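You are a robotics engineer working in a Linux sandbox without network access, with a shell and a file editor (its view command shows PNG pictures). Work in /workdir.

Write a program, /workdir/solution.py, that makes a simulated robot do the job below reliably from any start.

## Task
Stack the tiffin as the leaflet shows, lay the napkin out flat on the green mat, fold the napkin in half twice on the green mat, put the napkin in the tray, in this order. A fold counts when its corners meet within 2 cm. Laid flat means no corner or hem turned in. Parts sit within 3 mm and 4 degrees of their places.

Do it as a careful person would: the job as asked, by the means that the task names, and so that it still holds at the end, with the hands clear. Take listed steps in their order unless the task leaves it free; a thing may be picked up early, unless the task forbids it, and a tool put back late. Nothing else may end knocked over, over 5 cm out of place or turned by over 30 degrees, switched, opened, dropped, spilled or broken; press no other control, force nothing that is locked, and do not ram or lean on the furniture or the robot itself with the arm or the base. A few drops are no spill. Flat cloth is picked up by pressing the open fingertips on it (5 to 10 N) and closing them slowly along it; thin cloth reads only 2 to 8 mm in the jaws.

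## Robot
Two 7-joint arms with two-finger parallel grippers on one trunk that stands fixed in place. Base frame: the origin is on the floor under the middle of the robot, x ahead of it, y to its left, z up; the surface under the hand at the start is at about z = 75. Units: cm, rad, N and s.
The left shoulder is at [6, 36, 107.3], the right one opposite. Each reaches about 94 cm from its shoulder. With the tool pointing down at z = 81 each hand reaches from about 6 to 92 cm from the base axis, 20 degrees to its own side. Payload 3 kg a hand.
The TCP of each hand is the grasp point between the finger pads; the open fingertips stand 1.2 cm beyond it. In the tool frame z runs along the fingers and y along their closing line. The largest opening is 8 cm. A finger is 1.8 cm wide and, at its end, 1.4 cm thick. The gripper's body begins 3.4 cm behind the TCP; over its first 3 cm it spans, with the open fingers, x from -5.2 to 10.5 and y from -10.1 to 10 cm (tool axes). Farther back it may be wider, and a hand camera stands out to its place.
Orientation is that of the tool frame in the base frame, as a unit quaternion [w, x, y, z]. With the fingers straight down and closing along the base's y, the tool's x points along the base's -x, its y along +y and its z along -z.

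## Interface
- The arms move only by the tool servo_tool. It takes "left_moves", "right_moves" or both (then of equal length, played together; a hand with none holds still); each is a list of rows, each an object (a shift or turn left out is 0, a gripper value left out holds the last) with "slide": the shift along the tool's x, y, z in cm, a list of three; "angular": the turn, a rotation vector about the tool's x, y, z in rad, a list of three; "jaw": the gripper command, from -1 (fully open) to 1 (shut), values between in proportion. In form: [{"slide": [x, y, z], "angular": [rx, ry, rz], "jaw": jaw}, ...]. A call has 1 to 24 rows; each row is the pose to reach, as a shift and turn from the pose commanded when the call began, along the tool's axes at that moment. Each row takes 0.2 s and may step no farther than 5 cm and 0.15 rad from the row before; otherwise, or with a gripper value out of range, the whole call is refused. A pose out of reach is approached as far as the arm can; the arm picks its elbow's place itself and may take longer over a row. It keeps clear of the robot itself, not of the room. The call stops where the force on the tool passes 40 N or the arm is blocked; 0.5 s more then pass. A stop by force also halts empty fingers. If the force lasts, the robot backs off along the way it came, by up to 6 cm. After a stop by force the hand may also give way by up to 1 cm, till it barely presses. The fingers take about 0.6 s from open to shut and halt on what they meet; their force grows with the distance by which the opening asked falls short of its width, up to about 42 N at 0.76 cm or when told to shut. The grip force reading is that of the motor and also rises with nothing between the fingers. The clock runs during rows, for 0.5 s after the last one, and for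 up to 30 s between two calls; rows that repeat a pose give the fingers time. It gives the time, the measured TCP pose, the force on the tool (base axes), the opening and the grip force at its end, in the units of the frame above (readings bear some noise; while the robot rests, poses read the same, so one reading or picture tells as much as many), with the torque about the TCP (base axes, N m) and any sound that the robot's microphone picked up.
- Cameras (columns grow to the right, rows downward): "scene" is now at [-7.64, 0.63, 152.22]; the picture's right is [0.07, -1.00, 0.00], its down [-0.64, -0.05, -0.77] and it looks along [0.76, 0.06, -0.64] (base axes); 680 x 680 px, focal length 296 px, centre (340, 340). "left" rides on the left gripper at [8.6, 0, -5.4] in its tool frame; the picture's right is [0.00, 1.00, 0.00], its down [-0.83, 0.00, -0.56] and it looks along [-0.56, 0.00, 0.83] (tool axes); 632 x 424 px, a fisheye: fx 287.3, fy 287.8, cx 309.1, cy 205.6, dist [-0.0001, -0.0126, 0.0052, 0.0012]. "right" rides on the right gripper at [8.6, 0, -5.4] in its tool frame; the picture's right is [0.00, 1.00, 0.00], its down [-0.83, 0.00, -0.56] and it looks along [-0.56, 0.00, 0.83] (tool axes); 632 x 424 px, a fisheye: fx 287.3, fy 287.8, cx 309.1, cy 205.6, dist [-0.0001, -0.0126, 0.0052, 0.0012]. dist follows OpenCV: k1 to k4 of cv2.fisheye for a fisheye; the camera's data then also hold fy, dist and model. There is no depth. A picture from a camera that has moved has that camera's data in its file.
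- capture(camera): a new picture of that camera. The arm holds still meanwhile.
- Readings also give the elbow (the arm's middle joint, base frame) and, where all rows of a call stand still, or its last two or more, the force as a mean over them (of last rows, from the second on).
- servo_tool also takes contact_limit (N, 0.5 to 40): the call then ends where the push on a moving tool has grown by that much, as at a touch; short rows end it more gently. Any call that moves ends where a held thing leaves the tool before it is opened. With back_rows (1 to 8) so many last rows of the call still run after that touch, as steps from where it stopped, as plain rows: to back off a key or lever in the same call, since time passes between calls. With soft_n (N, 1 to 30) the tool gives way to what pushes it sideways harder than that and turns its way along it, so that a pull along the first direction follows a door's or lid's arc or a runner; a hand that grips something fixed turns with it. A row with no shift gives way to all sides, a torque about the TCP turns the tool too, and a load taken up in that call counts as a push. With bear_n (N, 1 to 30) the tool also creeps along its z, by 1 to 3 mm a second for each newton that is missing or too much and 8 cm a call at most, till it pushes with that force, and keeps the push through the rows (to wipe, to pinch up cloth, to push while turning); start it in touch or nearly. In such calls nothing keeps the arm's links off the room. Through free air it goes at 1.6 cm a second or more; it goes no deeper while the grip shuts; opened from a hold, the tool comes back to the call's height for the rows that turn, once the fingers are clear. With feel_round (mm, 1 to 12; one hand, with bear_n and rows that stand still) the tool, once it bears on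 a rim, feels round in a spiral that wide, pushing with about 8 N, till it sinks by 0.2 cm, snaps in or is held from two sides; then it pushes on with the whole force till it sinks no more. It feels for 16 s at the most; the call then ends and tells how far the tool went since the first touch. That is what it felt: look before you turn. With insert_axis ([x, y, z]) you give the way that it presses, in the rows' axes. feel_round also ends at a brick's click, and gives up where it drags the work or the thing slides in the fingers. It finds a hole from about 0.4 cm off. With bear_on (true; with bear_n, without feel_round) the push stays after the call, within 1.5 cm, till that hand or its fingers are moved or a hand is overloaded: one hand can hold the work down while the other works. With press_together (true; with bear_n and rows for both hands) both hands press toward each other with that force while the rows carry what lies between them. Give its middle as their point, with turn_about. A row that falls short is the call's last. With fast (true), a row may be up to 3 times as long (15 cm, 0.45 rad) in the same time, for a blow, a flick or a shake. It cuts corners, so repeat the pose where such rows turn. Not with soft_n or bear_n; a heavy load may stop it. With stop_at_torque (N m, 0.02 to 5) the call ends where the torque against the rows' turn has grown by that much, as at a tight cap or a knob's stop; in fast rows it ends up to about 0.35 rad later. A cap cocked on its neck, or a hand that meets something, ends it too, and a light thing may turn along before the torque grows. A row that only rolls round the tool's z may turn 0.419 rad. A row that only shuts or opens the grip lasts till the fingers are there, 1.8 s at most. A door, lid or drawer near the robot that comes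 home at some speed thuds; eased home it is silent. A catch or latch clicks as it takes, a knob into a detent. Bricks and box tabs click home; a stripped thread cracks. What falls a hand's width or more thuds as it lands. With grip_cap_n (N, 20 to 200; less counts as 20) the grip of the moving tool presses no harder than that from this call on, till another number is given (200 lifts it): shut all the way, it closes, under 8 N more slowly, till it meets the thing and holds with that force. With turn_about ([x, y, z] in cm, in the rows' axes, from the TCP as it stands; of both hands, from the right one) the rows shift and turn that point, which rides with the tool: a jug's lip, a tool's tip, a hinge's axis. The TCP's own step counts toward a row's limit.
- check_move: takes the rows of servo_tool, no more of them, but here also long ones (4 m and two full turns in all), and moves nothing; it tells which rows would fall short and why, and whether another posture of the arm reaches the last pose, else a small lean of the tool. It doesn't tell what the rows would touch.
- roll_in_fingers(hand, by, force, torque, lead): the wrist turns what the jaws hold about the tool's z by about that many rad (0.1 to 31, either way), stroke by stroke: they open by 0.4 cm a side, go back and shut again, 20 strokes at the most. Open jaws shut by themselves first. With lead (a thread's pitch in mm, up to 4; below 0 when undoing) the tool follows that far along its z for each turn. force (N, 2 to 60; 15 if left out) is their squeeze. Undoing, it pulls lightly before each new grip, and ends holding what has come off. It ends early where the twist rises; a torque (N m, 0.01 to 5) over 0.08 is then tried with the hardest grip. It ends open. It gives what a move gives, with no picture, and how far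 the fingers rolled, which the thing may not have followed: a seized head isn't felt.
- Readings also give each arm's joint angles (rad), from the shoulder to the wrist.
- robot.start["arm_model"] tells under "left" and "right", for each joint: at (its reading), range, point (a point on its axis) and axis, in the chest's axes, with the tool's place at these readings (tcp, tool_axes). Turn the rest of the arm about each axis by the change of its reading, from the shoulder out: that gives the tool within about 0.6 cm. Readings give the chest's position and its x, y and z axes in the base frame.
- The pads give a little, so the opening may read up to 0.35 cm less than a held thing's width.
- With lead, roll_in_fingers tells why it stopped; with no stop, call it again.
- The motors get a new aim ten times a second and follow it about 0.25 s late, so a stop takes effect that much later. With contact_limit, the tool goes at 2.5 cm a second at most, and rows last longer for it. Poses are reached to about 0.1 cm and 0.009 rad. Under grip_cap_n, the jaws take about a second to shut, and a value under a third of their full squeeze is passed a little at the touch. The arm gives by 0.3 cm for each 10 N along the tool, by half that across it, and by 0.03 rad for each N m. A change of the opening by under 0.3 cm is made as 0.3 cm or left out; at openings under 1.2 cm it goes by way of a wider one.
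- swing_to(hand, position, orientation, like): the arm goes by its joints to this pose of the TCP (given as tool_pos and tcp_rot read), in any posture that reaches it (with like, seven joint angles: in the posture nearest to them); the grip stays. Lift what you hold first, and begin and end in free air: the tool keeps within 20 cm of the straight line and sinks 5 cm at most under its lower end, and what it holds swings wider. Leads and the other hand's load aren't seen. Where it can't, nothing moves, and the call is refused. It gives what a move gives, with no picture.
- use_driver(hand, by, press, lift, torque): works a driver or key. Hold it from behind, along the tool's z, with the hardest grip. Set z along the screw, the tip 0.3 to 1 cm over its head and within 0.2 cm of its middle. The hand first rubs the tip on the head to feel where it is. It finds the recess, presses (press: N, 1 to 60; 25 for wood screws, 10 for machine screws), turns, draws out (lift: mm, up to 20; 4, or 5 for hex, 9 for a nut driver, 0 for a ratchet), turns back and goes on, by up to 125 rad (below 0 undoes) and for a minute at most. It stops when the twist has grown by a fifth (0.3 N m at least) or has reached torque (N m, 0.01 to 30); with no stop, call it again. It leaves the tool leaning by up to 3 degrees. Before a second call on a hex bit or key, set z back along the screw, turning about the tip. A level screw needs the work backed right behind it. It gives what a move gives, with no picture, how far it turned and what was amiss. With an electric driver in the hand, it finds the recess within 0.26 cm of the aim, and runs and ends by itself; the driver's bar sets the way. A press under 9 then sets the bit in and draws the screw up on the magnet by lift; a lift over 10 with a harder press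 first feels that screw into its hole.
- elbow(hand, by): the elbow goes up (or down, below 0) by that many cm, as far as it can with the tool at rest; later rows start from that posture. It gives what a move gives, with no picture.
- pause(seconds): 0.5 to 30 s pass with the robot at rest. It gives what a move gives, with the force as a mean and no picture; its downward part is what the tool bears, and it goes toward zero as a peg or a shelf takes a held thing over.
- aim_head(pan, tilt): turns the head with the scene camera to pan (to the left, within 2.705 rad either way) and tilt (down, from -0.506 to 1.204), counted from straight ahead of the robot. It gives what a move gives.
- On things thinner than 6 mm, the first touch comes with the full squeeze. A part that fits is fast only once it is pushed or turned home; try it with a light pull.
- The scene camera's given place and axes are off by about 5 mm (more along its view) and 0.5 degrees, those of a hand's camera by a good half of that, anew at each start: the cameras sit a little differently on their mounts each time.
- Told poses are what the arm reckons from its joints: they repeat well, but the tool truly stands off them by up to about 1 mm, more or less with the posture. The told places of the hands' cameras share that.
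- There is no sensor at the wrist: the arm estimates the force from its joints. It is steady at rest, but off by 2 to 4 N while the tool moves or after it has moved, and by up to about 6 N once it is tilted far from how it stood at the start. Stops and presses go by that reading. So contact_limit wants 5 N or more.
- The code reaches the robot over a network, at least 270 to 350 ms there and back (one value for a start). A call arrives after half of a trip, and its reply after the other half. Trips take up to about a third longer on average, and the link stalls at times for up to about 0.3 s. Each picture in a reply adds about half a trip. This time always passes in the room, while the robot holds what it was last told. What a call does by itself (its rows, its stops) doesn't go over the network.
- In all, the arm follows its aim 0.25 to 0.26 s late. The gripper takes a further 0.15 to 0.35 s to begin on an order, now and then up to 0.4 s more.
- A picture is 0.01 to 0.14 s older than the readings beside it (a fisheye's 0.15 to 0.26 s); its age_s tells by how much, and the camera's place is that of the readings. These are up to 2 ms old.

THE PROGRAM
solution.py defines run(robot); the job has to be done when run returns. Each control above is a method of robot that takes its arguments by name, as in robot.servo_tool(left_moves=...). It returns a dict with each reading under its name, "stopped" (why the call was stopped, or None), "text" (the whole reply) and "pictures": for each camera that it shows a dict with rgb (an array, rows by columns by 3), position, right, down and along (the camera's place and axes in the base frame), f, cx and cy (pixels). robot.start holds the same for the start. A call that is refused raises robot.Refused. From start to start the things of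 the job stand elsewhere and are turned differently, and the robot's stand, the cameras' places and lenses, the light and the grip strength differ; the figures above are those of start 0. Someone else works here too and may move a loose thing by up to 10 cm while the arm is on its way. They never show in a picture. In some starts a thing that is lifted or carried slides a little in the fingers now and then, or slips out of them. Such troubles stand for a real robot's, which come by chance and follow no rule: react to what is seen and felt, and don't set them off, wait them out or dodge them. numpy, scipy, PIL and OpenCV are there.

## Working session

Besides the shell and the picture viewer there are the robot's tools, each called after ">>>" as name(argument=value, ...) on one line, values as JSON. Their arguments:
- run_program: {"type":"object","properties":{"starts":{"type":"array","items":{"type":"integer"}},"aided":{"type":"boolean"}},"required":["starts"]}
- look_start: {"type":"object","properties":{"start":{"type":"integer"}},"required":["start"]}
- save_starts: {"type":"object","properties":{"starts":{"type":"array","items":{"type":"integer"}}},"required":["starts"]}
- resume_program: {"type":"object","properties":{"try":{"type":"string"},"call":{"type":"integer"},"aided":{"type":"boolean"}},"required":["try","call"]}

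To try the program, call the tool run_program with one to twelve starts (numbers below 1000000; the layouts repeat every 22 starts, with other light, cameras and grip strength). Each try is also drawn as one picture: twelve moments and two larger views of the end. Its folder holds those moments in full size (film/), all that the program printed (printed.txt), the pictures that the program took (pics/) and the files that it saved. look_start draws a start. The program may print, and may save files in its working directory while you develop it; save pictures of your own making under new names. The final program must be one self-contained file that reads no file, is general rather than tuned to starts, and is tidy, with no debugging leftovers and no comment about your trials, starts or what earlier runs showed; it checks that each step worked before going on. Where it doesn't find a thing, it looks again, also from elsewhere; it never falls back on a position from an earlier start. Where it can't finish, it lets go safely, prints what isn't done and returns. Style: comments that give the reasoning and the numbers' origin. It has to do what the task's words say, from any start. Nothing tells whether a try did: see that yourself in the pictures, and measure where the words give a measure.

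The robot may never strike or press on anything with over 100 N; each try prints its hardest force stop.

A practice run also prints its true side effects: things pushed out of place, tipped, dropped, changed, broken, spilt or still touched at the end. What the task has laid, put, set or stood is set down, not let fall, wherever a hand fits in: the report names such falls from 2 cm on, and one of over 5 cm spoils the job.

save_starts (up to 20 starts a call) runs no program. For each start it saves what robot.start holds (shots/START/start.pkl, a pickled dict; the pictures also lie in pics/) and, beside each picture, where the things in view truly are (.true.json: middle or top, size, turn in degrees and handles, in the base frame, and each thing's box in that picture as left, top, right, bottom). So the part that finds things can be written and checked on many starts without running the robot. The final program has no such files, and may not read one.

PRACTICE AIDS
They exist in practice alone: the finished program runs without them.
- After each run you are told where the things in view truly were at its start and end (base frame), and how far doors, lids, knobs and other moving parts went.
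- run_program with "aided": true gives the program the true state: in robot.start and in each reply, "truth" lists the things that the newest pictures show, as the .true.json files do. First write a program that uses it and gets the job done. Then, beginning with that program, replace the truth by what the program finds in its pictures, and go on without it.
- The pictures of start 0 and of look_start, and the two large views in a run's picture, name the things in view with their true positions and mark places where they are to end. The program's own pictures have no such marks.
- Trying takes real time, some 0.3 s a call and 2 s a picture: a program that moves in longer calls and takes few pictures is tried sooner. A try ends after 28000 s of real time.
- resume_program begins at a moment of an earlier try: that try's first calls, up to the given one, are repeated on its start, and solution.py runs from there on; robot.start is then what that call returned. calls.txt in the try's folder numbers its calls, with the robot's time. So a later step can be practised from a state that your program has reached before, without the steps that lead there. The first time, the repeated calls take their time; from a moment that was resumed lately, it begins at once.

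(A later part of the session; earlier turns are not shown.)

View /workdir/v/a.png

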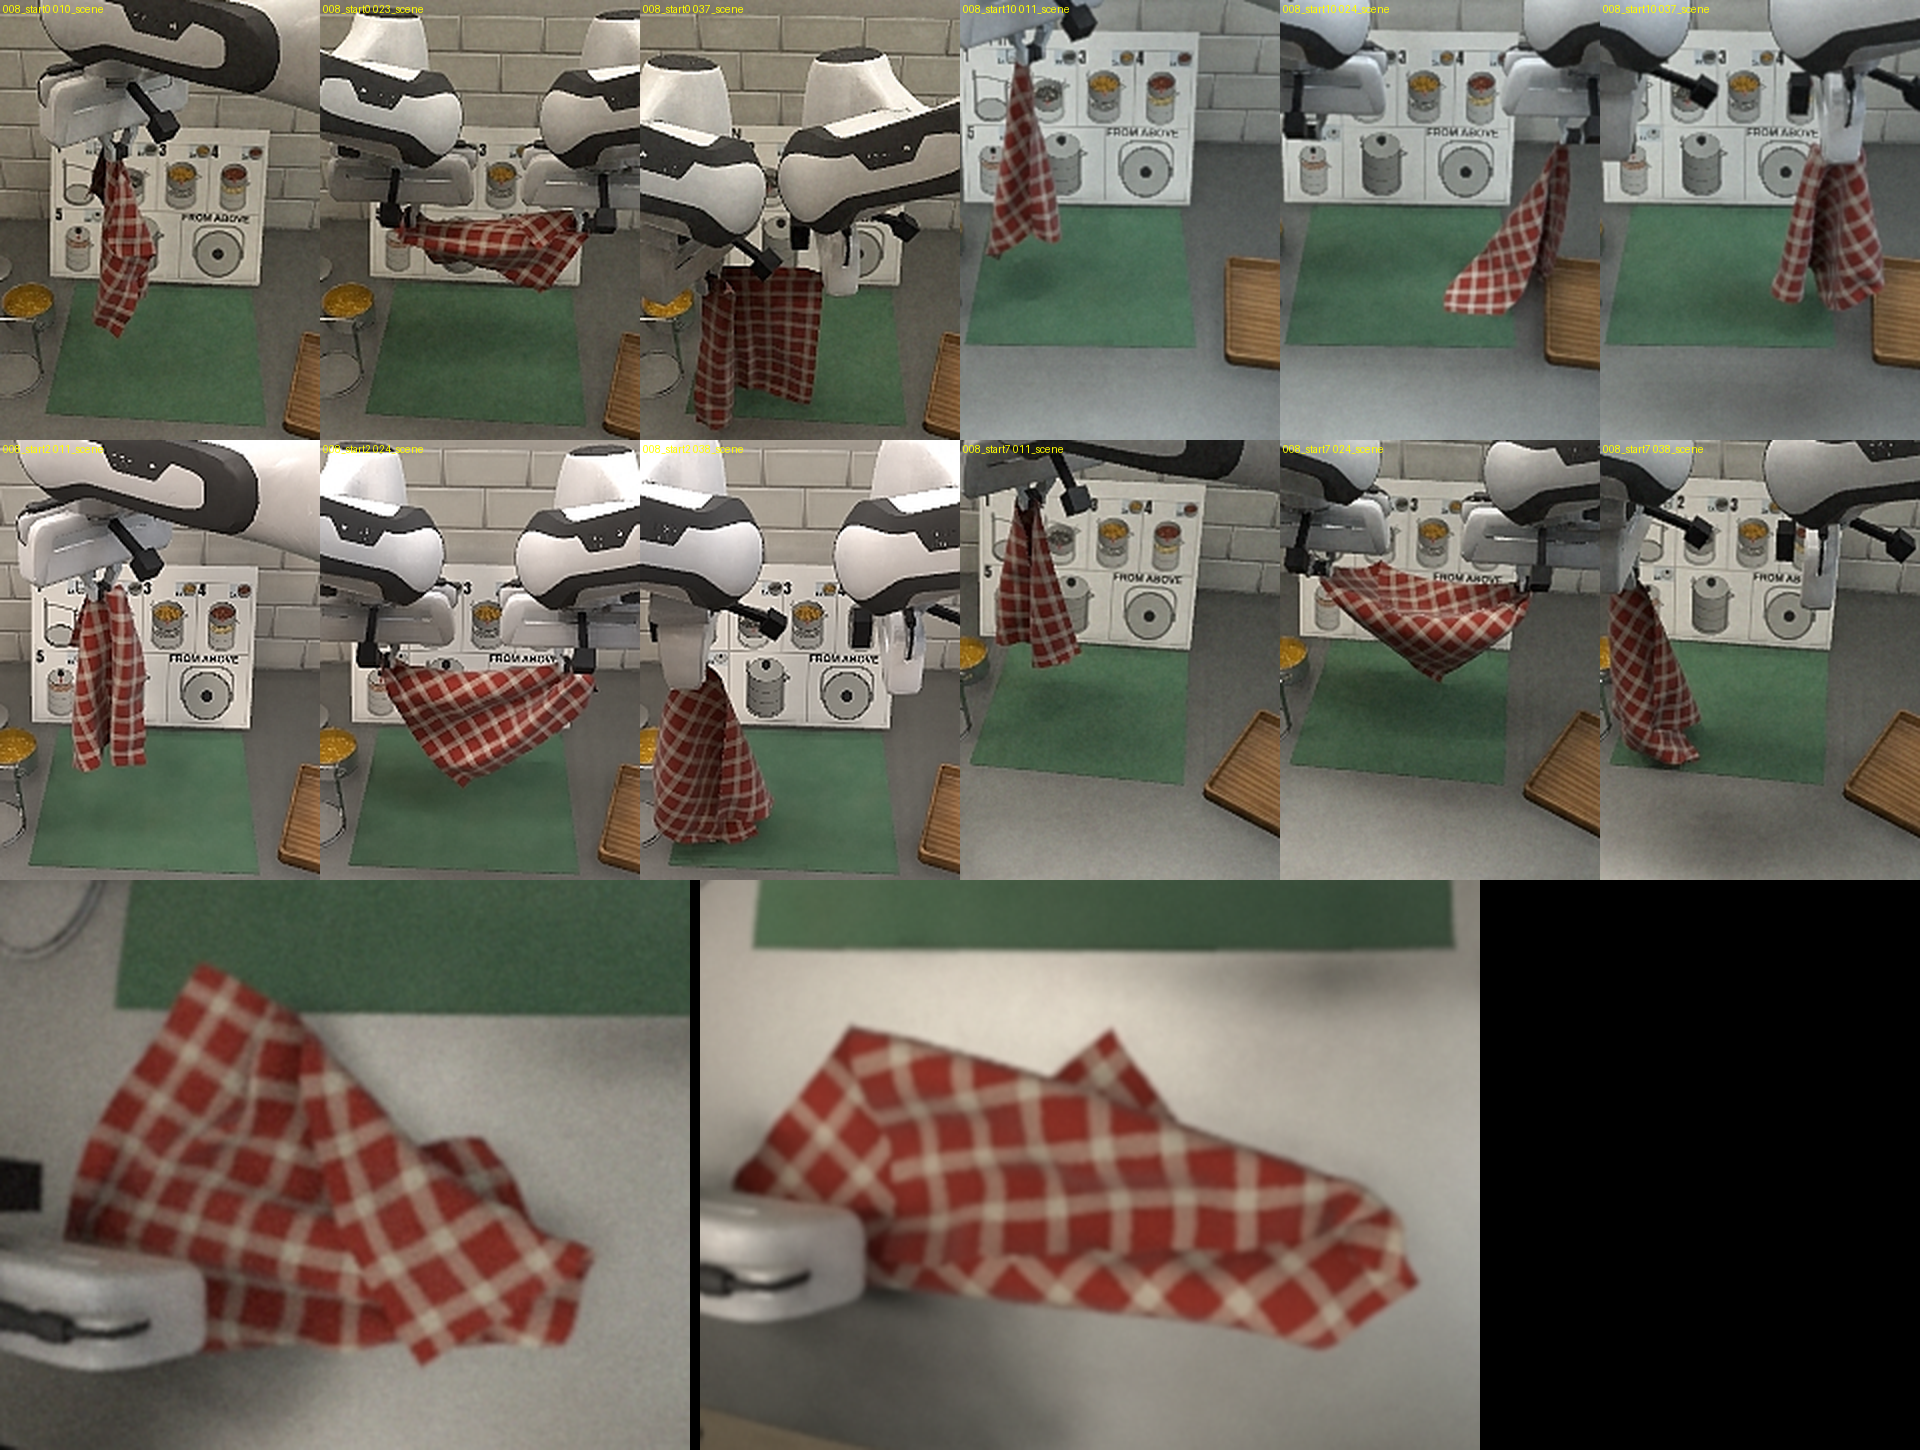

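```bash
cd /workdir && ls && cat dev/base.py && cat dev/aid.py && cat dev/ids.py
```

```text
dev
pics
runs
shots
solution.py
start0
v
import math
import numpy as np
import cv2
from scipy.spatial.transform import Rotation as Rot

PI = math.pi
HANDS = ('left', 'right')
DOWN = np.array([[-1.0, 0, 0], [0, 1.0, 0], [0, 0, -1.0]])
SHOULDER = {'left': np.array([6, 36, 107.3]), 'right': np.array([6, -36, 107.3])}


def log(*a):
    with open('log.txt', 'a') as f:
        print(*a, file=f)


def unit(v):
    v = np.asarray(v, float)
    return v / (np.linalg.norm(v) + 1e-12)


def rot(axis, a):
    return Rot.from_rotvec(unit(axis) * a).as_matrix()


def down(yaw=0.0, pitch=0.0):
    return rot([0, 0, 1], yaw) @ rot([0, 1, 0], -pitch) @ DOWN


def lean(R, toward, a):
    """R tilted so that the fingers point by the angle a toward a level direction."""
    return rot([toward[1], -toward[0], 0], a) @ R


def stretch(h, p, R):
    """Distance from the shoulder to the wrist centre."""
    d = np.asarray(p, float) - 21.0 * R[:, 2] - SHOULDER[h]
    along = d @ R[:, 2]
    return math.hypot(along, math.sqrt(max(d @ d - along * along, 0)) - 8.8)


def reachable(h, p, R, limit=70.0):
    """The pose, leaned outward by as little as the reach asks for."""
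    out = (np.asarray(p, float) - SHOULDER[h])[:2]
    for a in np.arange(0, 1.0, 0.04):
        Q = lean(R, out, a)
        if stretch(h, p, Q) <= limit:
            break
    return np.asarray(p, float), Q


def q2m(q):
    return Rot.from_quat([q[1], q[2], q[3], q[0]]).as_matrix()


def jaw_of(width):
    return float(np.clip(1 - width / 4.0, -1, 1))


class Bot:
    def __init__(self, robot):
        self.robot = robot
        self.last = robot.start
        self.aim = {h: (self.pos(h), self.ori(h)) for h in HANDS}

    def pos(self, h):
        return np.array(self.last[h + '_tool_pos'], float)

    def ori(self, h):
        return q2m(self.last[h + '_tcp_rot'])

    def force(self, h):
        return np.array(self.last[h + '_wrist_force'], float)

    def width(self, h):
        return self.last[h + '_gripper_width']

    def call(self, name, **kw):
        r = getattr(self.robot, name)(**kw)
        if 'left_tool_pos' in r:
            self.last = r
        extra = [l for l in r['text'].split('\n') if not l.startswith(('left_', 'right_', 'time_s', 'chest', 'head', 'taken', 'left joints', 'right joints', 'truth'))]
        if extra and not (r['stopped'] and 'changed by as much' in r['stopped']):
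            log('   !!', name, r.get('time_s'), extra)
        return r

    def send(self, paths, **kw):
        moves = {}
        for h, path in paths.items():
            p0, R0 = self.aim[h]
            moves[h + '_moves'] = rows = []
            for p, R, w in path:
                rows.append({'slide': (R0.T @ (p - p0)).tolist(), 'angular': Rot.from_matrix(R0.T @ R).as_rotvec().tolist()})
                if w is not None:
                    rows[-1]['jaw'] = jaw_of(w)
        r = self.call('servo_tool', **moves, **kw)
        ok = not r['stopped']
        for h, path in paths.items():
            p, R, _ = path[-1]
            off = np.linalg.norm(self.pos(h) - p) > 0.6 or Rot.from_matrix(R.T @ self.ori(h)).magnitude() > 0.05
            if r['stopped'] or 'bear_n' in kw or off:
                self.aim[h] = (self.pos(h), self.ori(h))
                if off and not r['stopped'] and 'bear_n' not in kw:
                    log('   !! short', h, np.round(p, 1), self.pos(h), Rot.from_matrix(R.T @ self.ori(h)).magnitude(), self.last[h + '_joint angles'])
                    ok = False
            else:
                self.aim[h] = (p, R)
        return ok

    def move(self, step=4.5, turn=0.14, w=None, limit=None, **ways):
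        """ways: hand=[(p, R), ...]; the hands pass their n-th points together."""
        n_pts = max(len(v) for v in ways.values())
        paths = {h: [] for h in ways}
        at = dict(self.aim)
        for i in range(n_pts):
            legs, n = {}, 1
            for h, pts in ways.items():
                p, R = pts[min(i, len(pts) - 1)]
                p0, R0 = at[h]
                p = p0 if p is None else np.asarray(p, float)
                R = R0 if R is None else R
                rv = Rot.from_matrix(R0.T @ R).as_rotvec()
                n = max(n, math.ceil(np.linalg.norm(p - p0) / step - 1e-6), math.ceil(np.linalg.norm(rv) / turn))
                legs[h] = (p0, R0, p - p0, rv)
                at[h] = (p, R)
            for h, (p0, R0, dp, rv) in legs.items():
                wh = w.get(h) if isinstance(w, dict) else w
                paths[h] += [(p0 + dp * k / n, R0 @ Rot.from_rotvec(rv * k / n).as_matrix(), wh) for k in range(1, n + 1)]
        kw = {'contact_limit': limit} if limit else {}
        total = len(next(iter(paths.values())))
        for i in range(0, total, 24):
            if not self.send({h: v[i:i + 24] for h, v in paths.items()}, **kw):
                return False
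        return True

    def go(self, h, p=None, R=None, **kw):
        return self.move(**{h: [(p, R)]}, **kw)

    def grip(self, hands, widths, **kw):
        hands = [hands] if isinstance(hands, str) else hands
        return self.send({h: [(*self.aim[h], w) for w in widths] for h in hands}, **kw)

    def snap(self, cam):
        return self.robot.capture(camera=cam)['pictures'][cam]
def say(b, tag, h):
    r = b.last
    log(tag, h, 't', r['time_s'], 'pos', r[h + '_tool_pos'], 'F', r[h + '_wrist_force'], 'w', r[h + '_gripper_width'], 'gf', r[h + '_finger_force'], 'stop', (r['stopped'] or '')[:20])

def truth(r, name, key='centre'):
    for t in r.get('truth', []):
        if t['name'] == name and key in t:
            return t

def nap(b, cam, tag=''):
    r = b.robot.capture(camera=cam)
    t = truth(r, 'napkin')
    if t:
        c = np.array(t['own_corners'])
        log('   NAP', tag, t['own_corners'], 'open', t['lies_open'], 'top', t['top_z'], 'sides', np.round(np.linalg.norm(c - np.roll(c, -1, 0), axis=1), 1))
        return c
    log('   NAP', tag, 'not seen')

def pinch(b, spots, z=75.0, w=4.0, f=6, hover=83):
    """spots: {hand: (xy, R)}"""
    b.move(w=w, **{h: [([*xy, max(hover, b.aim[h][0][2] - 8)], R), ([*xy, z + 2.4], R)] for h, (xy, R) in spots.items()})
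    for h, (xy, R) in spots.items():
        b.go(h, [*xy, z + 0.6], step=0.3, limit=5)
        ws = list(np.arange(w, 1.25, -0.6)) + [0] * 4
        b.grip(h, ws, bear_n=f); say(b, 'pinched', h)

def wrap(a, lo):
    return (a - lo) % math.pi + lo
IDS = {59.13: 0, 61.46: 1, 47.79: 2, 44.12: 3, 63.12: 4, 53.45: 5, 52.91: 6, 51.16: 7, 55.36: 8, 59.93: 9, 61.85: 10, 57.09: 11, 41.63: 12, 34.94: 13, 61.14: 14, 56.73: 15, 56.93: 16, 56.5: 17, 51.78: 18, 25.48: 19, 53.83: 20, 52.81: 21, 53.27: 22, 50.64: 23}
def sid(robot):
    return IDS.get(robot.start["left_tool_pos"][0])
```

```bash
cd /workdir && cat dev/e5.py && cat dev/cam.py && cat dev/mont.py dev/crop.py && ls runs runs/008_start2 && cat shots/0/pics/*scene.true.json | head -150
```

```text
def run(robot):
    b = Bot(robot)
    s = sid(robot)
    c = np.array(truth(robot.start, 'napkin')['own_corners'])
    dy = truth(robot.start, 'green mat', 'top')['top'][1] - 2.5
    y0 = 2.5 + dy
    V = {0: ((80.8, -43.0), (0, -1), 4), 2: ((78.1, -38.3), (-0.85, -0.53), 4), 7: ((75.5, -33.8), (-1, 0.15), 4),
         10: ((83.3, -24.3), (-0.7, 0.7), 4), 6: ((80.8, -43.0), (0, -1), 4), 9: ((78.1, -38.3), (-0.85, -0.53), 4)}
    q, n, w = V[s]
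    yaw = wrap(math.atan2(n[1], n[0]) - PI / 2, -PI / 2 + 0.1)
    h = 'right'
    b.move(left=[([45, y0 + 38, 104], down(0))], right=[([76, -34 + dy, 97], down(0))])
    c2 = nap(b, h)
    g = np.array(q) + c2[0, :2] - [83, -24]
    pinch(b, {h: (g, down(yaw))}, w=w)
    T = np.array([62, y0 + 6]); u = unit([-22, -20])
    b.move(right=[([*g, 86], down(yaw)), reachable(h, [66, -25 + dy, 116], down(yaw)), reachable(h, [*T, 116], down(0.7))])
    b.call('pause', seconds=1)
    c = nap(b, 'scene', 'hang')
    k = int(np.argmin(c[:, 2])); L = 116 - c[k, 2]
    log('hang', L, k)
    b.move(step=2.5, right=[reachable(h, [*T, 75.5 + L], down(0.7)), ([*(T + u * (L - 5)), 83], down(0.7))])
    b.go('left', [T[0] - 4, T[1] + 4, 102], down(0, -0.2))
    c = nap(b, 'left', 'trail')
    d = unit(c[k, :2] - b.pos(h)[:2])
    yl = wrap(math.atan2(d[1], d[0]) - PI / 2, -PI / 2)
    pinch(b, {'left': (c[k, :2] - 0.5 * d, down(yl))}, z=75.2)
    nap(b, 'left', 'tip')
    D = L - 3.5
    yL, yR = y0 + 12, y0 + 12 - D
    R0 = down(0)
    b.move(step=3, left=[(b.pos('left') + [0, 0, 20], None), reachable('left', [64, yL, 104], R0)], right=[(b.pos(h) + [0, 0, 12], None), reachable(h, [64, yR, 104], R0)])
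    say(b, 'stretched', 'left'); say(b, 'stretched', h)
    b.call('pause', seconds=1)
    nap(b, 'scene', 'two')
    b.move(step=2, left=[([42, yL + 2, 81], R0), ([37, yL + 5, 77.5], R0)], right=[([42, yR + 2, 81], R0), ([37, yR + 5, 77.5], R0)])
    b.grip(h, [3] * 3)
    b.move(right=[(b.pos(h) + [0, 0, 10], R0), ([50, y0 - 10, 105], down(0, -0.37))])
    c = nap(b, h, 'triangle')
    j = max([(k + 1) % 4, (k - 1) % 4], key=lambda j: c[j, 0] + 0.5 * c[j, 1])
    e1 = unit(c[k, :2] - c[j, :2])
    e2 = np.array([-e1[1], e1[0]])
    if e2[0] > 0: e2 = -e2
    d = -(e1 + e2) / 2 ** 0.5
    yr = wrap(math.atan2(d[1], d[0]) - PI / 2, 0)
    log('corner', j, c[j], d, yr)
    pinch(b, {h: (c[j, :2] - 0.5 * d, down(yr))}, z=75.2)
    R9 = down(PI / 2)
    two = lambda x, z: dict(left=reachable('left', [x, y0 + 11, z], R9), right=reachable(h, [x, y0 - 13, z], R9))
    path = lambda *pts: {k: [two(*p)[k] for p in pts] for k in HANDS}
    b.move(step=3, left=[(b.pos('left') + [0, 0, 12], None), two(56, 108)['left']], right=[(b.pos(h) + [0, 0, 12], None), two(56, 108)[h]])
    say(b, 'stretched', 'left'); say(b, 'stretched', h)
    b.call('pause', seconds=1)
    nap(b, 'scene', 'open')
    b.move(step=2, **path((82, 106), (56, 80), (52.5, 76.8)))
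    b.grip(HANDS, [3] * 4)
    b.move(left=[([51, y0 + 11, 96], R9), ([40, y0 + 36, 104], R0)], right=[([51, y0 - 13, 96], R9), reachable(h, [64, y0, 108], down(0, -0.37))])
    b.grip(h, [8] * 2)
    nap(b, h, 'flat')
import numpy as np, json, cv2
def load(path):
    path=path.replace('.png','')
    d=json.load(open(path+'.json'))
    for k in ('position','right','down','along'): d[k]=np.array(d[k],float)
    d['rgb']=cv2.imread(path+'.png')[:,:,::-1].copy()
    return d
def project(pic,P):
    P=np.asarray(P,float)
    d=P-pic['position']
    x,y,z=d@pic['right'],d@pic['down'],d@pic['along']
    if pic.get('model')=='fisheye':
        r=np.hypot(x,y)+1e-9; t=np.arctan2(r,z); k=pic['dist']; t2=t*t
        s=t*(1+t2*(k[0]+t2*(k[1]+t2*(k[2]+t2*k[3]))))/r
        return np.stack([pic['cx']+pic['f']*x*s,pic['cy']+pic['fy']*y*s],-1)
    return np.stack([pic['cx']+pic['f']*x/z,pic['cy']+pic['f']*y/z],-1)
def rays(pic,uv):
    uv=np.asarray(uv,float)
    x=(uv[...,0]-pic['cx'])/pic['f']; y=(uv[...,1]-pic['cy'])/pic.get('fy',pic['f'])
    if pic.get('model')=='fisheye':
        rd=np.hypot(x,y)+1e-9; t=rd.copy(); k=pic['dist']
        for _ in range(6):
            t2=t*t; t=rd/(1+t2*(k[0]+t2*(k[1]+t2*(k[2]+t2*k[3]))))
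        x,y,z=x*np.sin(t)/rd,y*np.sin(t)/rd,np.cos(t)
    else: z=np.ones_like(x)
    d=x[...,None]*pic['right']+y[...,None]*pic['down']+z[...,None]*pic['along']
    return d/np.linalg.norm(d,axis=-1,keepdims=True)
def on_plane(pic,uv,z):
    d=rays(pic,uv); return pic['position']+d*((z-pic['position'][2])/d[...,2])[...,None]
def tri(obs):
    A=np.zeros((3,3));b=np.zeros(3)
    for pic,uv in obs:
        d=rays(pic,np.array([uv],float))[0]; M=np.eye(3)-np.outer(d,d); A+=M; b+=M@pic['position']
    return np.linalg.solve(A,b)
import sys
from PIL import Image, ImageDraw
out=sys.argv[1]; cols=int(sys.argv[2]); sc=float(sys.argv[3]); fs=sys.argv[4:]
ims=[]
for f in fs:
    im=Image.open(f).convert('RGB')
    if f.endswith(('left.png','right.png')): im=im.rotate(180)
    im=im.resize((int(im.width*sc),int(im.height*sc)),Image.LANCZOS)
    ImageDraw.Draw(im).text((3,3),'/'.join(f.split('/')[-3:]),fill=(255,255,0))
    ims.append(im)
w=max(i.width for i in ims);h=max(i.height for i in ims)
W=Image.new('RGB',(w*cols,h*((len(ims)+cols-1)//cols)))
for k,i in enumerate(ims): W.paste(i,((k%cols)*w,(k//cols)*h))
W.save(out)
import sys
from PIL import Image, ImageDraw
out=sys.argv[1]; cols=int(sys.argv[2]); sc=float(sys.argv[3]); box=eval(sys.argv[4]); fs=sys.argv[5:]
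ims=[]
for f in fs:
    im=Image.open(f).convert('RGB')
    if f.endswith(('left.png','right.png')): im=im.rotate(180)
    im=im.crop(box)
    im=im.resize((int(im.width*sc),int(im.height*sc)),Image.LANCZOS)
    p=f.split('/'); ImageDraw.Draw(im).text((3,3),p[-3]+' '+p[-1][:-4],fill=(255,255,0))
    ims.append(im)
w=max(i.width for i in ims);h=max(i.height for i in ims)
W=Image.new('RGB',(w*cols,h*((len(ims)+cols-1)//cols)))
for k,i in enumerate(ims): W.paste(i,((k%cols)*w,(k//cols)*h))
W.save(out)
runs:
003_start0
004_start0
005_start0
006_start0
006_start2
006_start3
007_start0
007_start10
007_start2
007_start4
007_start7
007_start8
008_start0
008_start10
008_start2
008_start7

runs/008_start2:
calls.txt
film
film.png
log.txt
pics
printed.txt
solution.py
{"time_s": 0.0, "things": [{"name": "rice tin", "centre": [54.9, 39.4, 77.3], "size": [9.6, 9.6, 4.6], "yaw": -90.0, "tilt": 0, "foot_top_z": [75.0, 79.6], "box": [220, 373, 252, 403]}, {"name": "dal tin", "centre": [72.2, 27.0, 77.3], "size": [9.6, 9.6, 4.6], "yaw": -91.0, "tilt": 0, "foot_top_z": [75.0, 79.6], "box": [271, 341, 298, 367]}, {"name": "stew tin", "centre": [66.4, 43.2, 77.3], "size": [9.6, 9.6, 4.6], "yaw": -89.0, "tilt": 0, "foot_top_z": [75.0, 79.6], "box": [222, 350, 252, 375]}, {"name": "tiffin lid", "centre": [85.0, 38.6, 76.7], "size": [9.6, 9.6, 3.5], "yaw": -87.0, "tilt": 0, "foot_top_z": [75.0, 78.5], "box": [252, 327, 276, 343]}, {"name": "napkin", "centre": [84.3, -33.9, 76.7], "corners": [[74.8, -33.7, 75.4], [80.8, -43.4, 76.9], [91.6, -40.3, 75.1], [87.9, -24.3, 75.5]], "top_z": 80.7, "own_corners": [[83.0, -24.0, 75.3], [88.5, -30.8, 75.1], [91.6, -40.3, 75.1], [76.8, -33.1, 75.1]], "lies_open": 0.26, "box": [418, 331, 472, 361]}, {"name": "green mat", "top": [66.5, 2.5, 75.2], "size": [34.8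, 32.4], "yaw": 90.0}, {"name": "tray", "top": [56.5, -30.0, 75.5], "size": [19.8, 19.8], "yaw": -106.0}, {"name": "tiffin carrier", "centre": [58.7, 27.0, 82.0], "size": [11.3, 11.7, 14.0], "yaw": -90.0, "tilt": 0, "foot_top_z": [75.0, 89.0], "box": [252, 355, 292, 399]}, {"name": "tray", "centre": [56.5, -30.0, 76.4], "size": [21.0, 21.0, 2.8], "yaw": -106.0, "tilt": 0, "foot_top_z": [75.0, 77.8], "box": [411, 366, 486, 435]}, {"name": "spice scoop", "centre": [59.0, 58.0, 75.5], "size": [4.4, 2.0, 1.0], "yaw": -20.0, "tilt": 0, "foot_top_z": [75.0, 76.1], "box": [183, 374, 195, 384]}, {"name": "salt cup", "centre": [58.0, 66.5, 77.0], "size": [5.6, 5.6, 4.0], "yaw": -90.0, "tilt": 0, "foot_top_z": [75.0, 79.0], "box": [151, 368, 173, 387]}]}
```

View /workdir/start0/pics/000_scene.png

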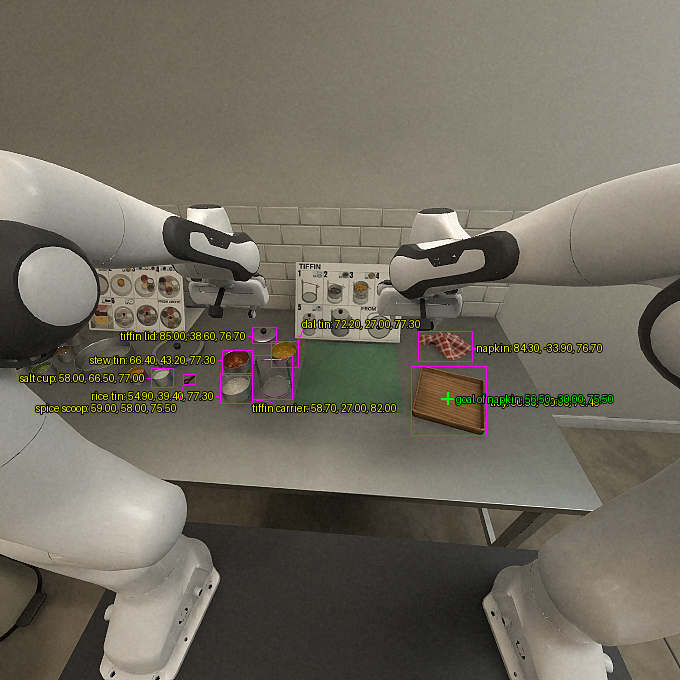

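View /workdir/runs/008_start2/film.png

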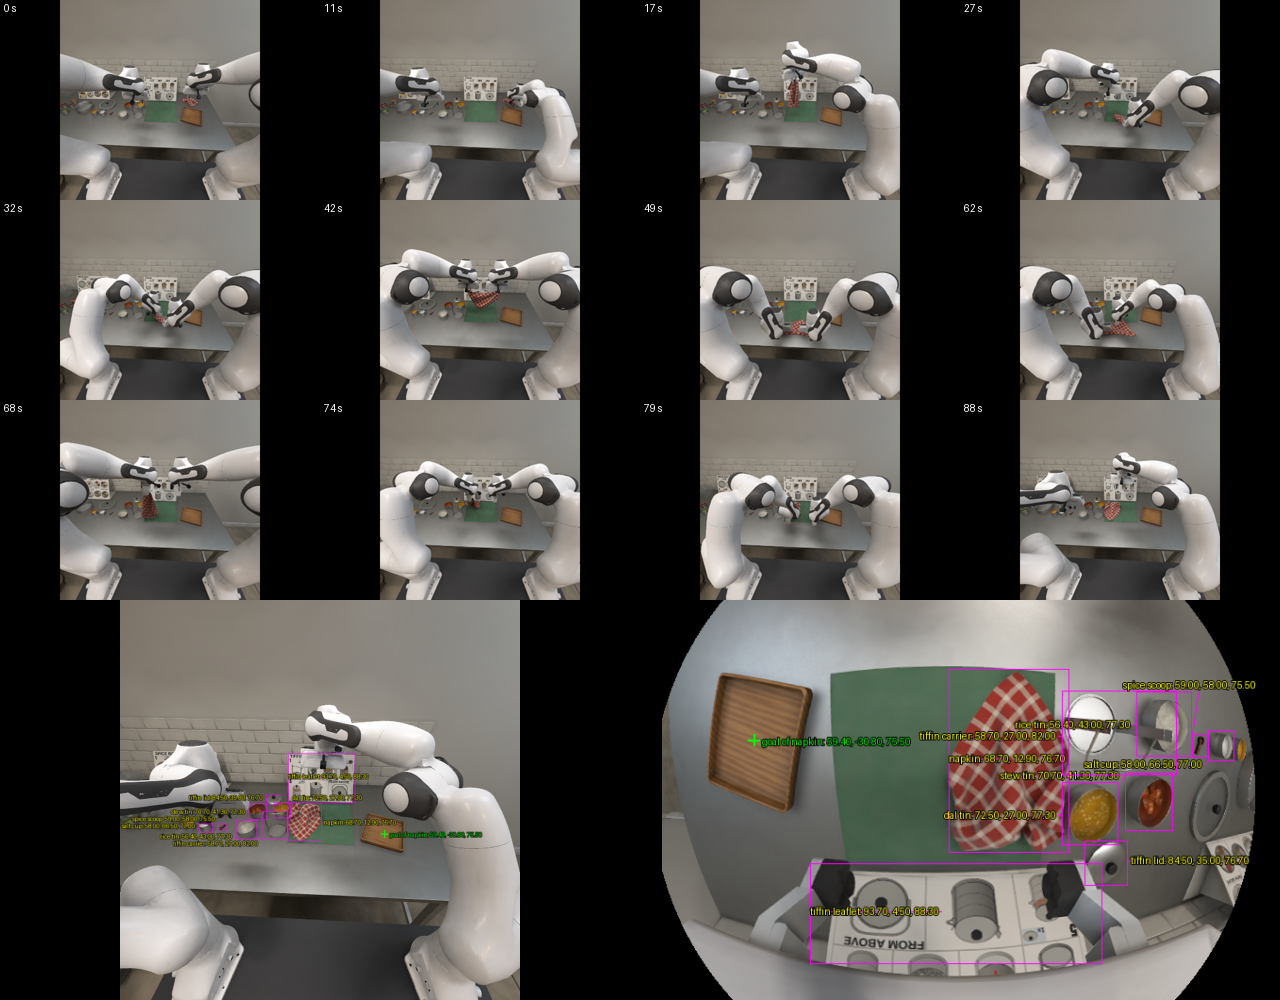

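```bash
cd /workdir && cat runs/008_start2/log.txt; cat runs/008_start0/log.txt; ls runs/008_start2/pics runs/003_start0/pics
```

```text
   NAP  [[83.0, -24.0, 75.3], [88.5, -30.8, 75.1], [91.6, -40.3, 75.1], [76.8, -33.1, 75.1]] open 0.26 top 80.7 sides [ 8.7 10.  16.5 11. ]
pinched right t 11.1 pos [78.15, -38.3, 76.31] F [-0.8, 0.2, 5.9] w 0.2 gf 42.0 stop 
   NAP hang [[58.4, 2.4, 89.3], [61.5, 13.9, 86.2], [70.1, 14.7, 102.0], [65.1, 6.5, 113.4]] open 0.14 top 116.0 sides [12.3 18.  14.9 25.3]
hang 29.799999999999997 1
   NAP trail [[56.5, 1.0, 75.3], [60.5, 9.6, 76.7], [55.3, -1.7, 76.2], [46.9, -11.4, 81.2]] open 0.29 top 83.1 sides [ 9.6 12.4 13.8 16.8]
pinched left t 35.9 pos [60.17, 9.17, 76.54] F [0.0, -0.7, 5.3] w 0.17 gf 37.4 stop 
   NAP tip [[56.6, 1.0, 75.3], [60.1, 9.2, 77.6], [55.3, -1.4, 75.8], [46.9, -11.4, 81.2]] open 0.3 top 83.1 sides [ 9.2 11.8 14.1 16.8]
stretched left t 40.2 pos [64.14, 14.46, 103.84] F [-0.3, -0.8, -1.3] w 0.17 gf 37.2 stop 
stretched right t 40.2 pos [64.12, -11.73, 103.72] F [0.7, 0.3, -1.3] w 0.2 gf 42.4 stop 
   NAP two [[61.0, 3.0, 81.7], [64.1, 14.4, 104.8], [72.3, -5.2, 89.7], [62.3, -15.7, 100.3]] open 0.35 top 104.8 sides [25.9 26.1 18.  26.4]
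   NAP triangle [[53.2, 6.0, 75.3], [37.0, 19.6, 78.4], [53.8, 0.4, 75.3], [34.6, -12.5, 75.1]] open 0.5 top 78.4 sides [21.4 25.7 23.1 26.2]
corner 0 [53.2  6.  75.3] [0.99621546 0.08691813] 1.6578242687063416
pinched right t 62.3 pos [52.57, 6.05, 76.58] F [-1.7, 2.9, 4.5] w 0.0 gf 32.7 stop 
stretched left t 66.3 pos [55.96, 13.47, 107.82] F [0.5, 0.0, -1.7] w 0.17 gf 36.7 stop 
stretched right t 66.3 pos [56.03, -10.44, 107.88] F [-0.1, 1.3, -0.7] w 0.0 gf 32.3 stop 
   NAP open [[51.7, 12.3, 83.2], [56.0, 13.4, 108.9], [60.9, 22.6, 84.4], [56.8, 6.7, 75.3]] open 0.17 top 108.9 sides [26.1 26.6 18.8 10.9]
   NAP flat [[68.6, 10.1, 75.3], [50.9, 13.3, 76.6], [72.8, 16.0, 77.6], [71.0, 10.0, 75.3]] open 0.55 top 80.4 sides [18.  22.1  6.7  2.4]
   NAP  [[83.0, -24.0, 75.3], [88.5, -30.8, 75.1], [91.6, -40.3, 75.1], [76.8, -33.1, 75.1]] open 0.26 top 80.7 sides [ 8.7 10.  16.5 11. ]
pinched right t 10.4 pos [80.85, -43.07, 76.35] F [-0.1, -1.3, 7.1] w 0.15 gf 42.3 stop 
   NAP hang [[58.2, 8.8, 84.7], [66.1, 4.6, 89.0], [59.9, 13.0, 109.1], [58.4, 9.2, 102.1]] open 0.11 top 116.7 sides [ 9.9 22.6  8.1 17.4]
hang 31.299999999999997 0
   NAP trail [[58.1, 9.1, 75.2], [62.1, 2.0, 75.3], [42.2, -2.0, 76.7], [44.0, -3.3, 76.0]] open 0.35 top 83.8 sides [ 8.1 20.3  2.3 18.8]
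pinched left t 33.2 pos [57.92, 8.66, 76.61] F [-0.4, -1.3, 6.3] w 0.22 gf 42.0 stop 
   NAP tip [[58.4, 8.3, 75.3], [62.1, 2.0, 75.3], [43.6, -2.6, 76.0], [44.1, -2.6, 76.0]] open 0.33 top 83.8 sides [ 7.3 19.1  0.5 18. ]
   !! short left [ 64.   14.5 104. ] [ 63.68  13.79 103.76] 0.002828425239130386 [0.197, 0.241, 0.185, 1.845, -0.051, 1.058, 0.4]
stretched left t 37.6 pos [63.68, 13.79, 103.76] F [0.4, -15.0, -0.9] w 0.22 gf 42.0 stop 
stretched right t 37.6 pos [63.83, -12.78, 103.81] F [-0.5, 11.8, 0.9] w 0.15 gf 41.6 stop 
   NAP two [[64.3, 13.8, 102.4], [69.7, 10.5, 90.7], [60.9, -5.7, 101.0], [62.3, -6.6, 91.6]] open 0.3 top 104.8 sides [13.3 21.1  9.5 23.2]
   !! short right [37.  -8.3 77.5] [36.95 -7.67 77.66] 0.023408330880046346 [0.553, 0.332, 0.141, 2.634, -0.173, 0.169, 0.845]
   NAP triangle [[37.7, 20.2, 76.2], [52.7, 14.7, 75.3], [34.5, 2.4, 76.3], [44.8, -0.2, 75.1]] open 0.43 top 78.6 sides [16.  22.  10.7 21.6]
corner 1 [52.7 14.7 75.3] [0.90731061 0.42046101] 2.004749696188793
   !! short right [52.2 14.5 77.6] [52.13 13.64 77.02] 0.01983620571859983 [0.545, 0.864, 0.316, 1.625, -0.372, 0.73, -0.956]
pinched right t 59.6 pos [52.11, 13.93, 76.51] F [-2.0, -3.0, 6.1] w 0.15 gf 41.6 stop 
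   !! servo_tool 63.4 ['stops so far: 1, the hardest at 50 N', 'stopped in row 15 (left hand): the force on the tool passed its limit at 50 N (the readings are from after the stop); the commanded pose is now the measured one']
stretched left t 63.4 pos [50.49, 13.92, 102.92] F [3.5, -9.1, -0.7] w 0.22 gf 42.0 stop stopped in row 15 (l
stretched right t 63.4 pos [54.15, -1.53, 102.66] F [-0.7, 5.9, 2.1] w 0.15 gf 41.7 stop stopped in row 15 (l
   !! pause 65.3 ['stops so far: 1, the hardest at 50 N']
   NAP open [[50.8, 14.6, 101.5], [54.1, -0.4, 101.8], [53.0, 0.1, 75.7], [46.7, 17.3, 77.9]] open 0.09 top 103.9 sides [15.4 26.1 18.4 24.1]
   !! servo_tool 68.2 ['stops so far: 2, the hardest at 50 N', 'stopped in row 8 (left hand): the force on the tool passed its limit at 42 N (the readings are from after the stop); the commanded pose is now the measured one']
   !! servo_tool 71.6 ['stops so far: 2, the hardest at 50 N']
   !! servo_tool 75.7 ['stops so far: 2, the hardest at 50 N']
   !! servo_tool 78.0 ['stops so far: 2, the hardest at 50 N']
   NAP flat [[66.8, 20.1, 75.3], [70.1, 1.8, 75.3], [60.2, -5.1, 75.3], [57.4, 12.6, 75.4]] open 0.36 top 80.3 sides [18.6 12.1 17.9 12. ]
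runs/003_start0/pics:
000_left.json
000_left.png
000_right.json
000_right.png
000_scene.json
000_scene.png
002_right.json
002_right.png
004_right.json
004_right.png
009_left.json
009_left.png
012_left.json
012_left.png
014_left.json
014_left.png
018_left.json
018_left.png
021_left.json
021_left.png
024_left.json
024_left.png
028_left.json
028_left.png
030_left.json
030_left.png
035_left.json
035_left.png
037_left.json
037_left.png
040_right.json
040_right.png
042_right.json
042_right.png
043_scene.json
043_scene.png

runs/008_start2/pics:
000_left.json
000_left.png
000_right.json
000_right.png
000_scene.json
000_scene.png
002_right.json
002_right.png
011_scene.json
011_scene.png
015_left.json
015_left.png
020_left.json
020_left.png
024_scene.json
024_scene.png
029_right.json
029_right.png
038_scene.json
038_scene.png
047_right.json
047_right.png
```

```bash
cd /workdir && cat runs/008_start2/calls.txt | cut -c1-150 | sed -n 20,50p; python3 dev/mont.py v/a.png 2 1.0 runs/008_start2/pics/029_right.png runs/008_start2/pics/002_right.png runs/008_start2/pics/015_left.png runs/008_start2/pics/047_right.png
```

```text
20 49.1 s servo_tool
21 51.7 s servo_tool
22 52.0 s capture
23 56.7 s servo_tool
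24 58.5 s servo_tool
25 62.3 s servo_tool
26 66.3 s servo_tool
27 68.1 s pause
28 68.4 s capture
29 74.2 s servo_tool
30 77.4 s servo_tool
31 79.4 s servo_tool
32 84.4 s servo_tool
33 87.2 s servo_tool
34 87.5 s capture
```

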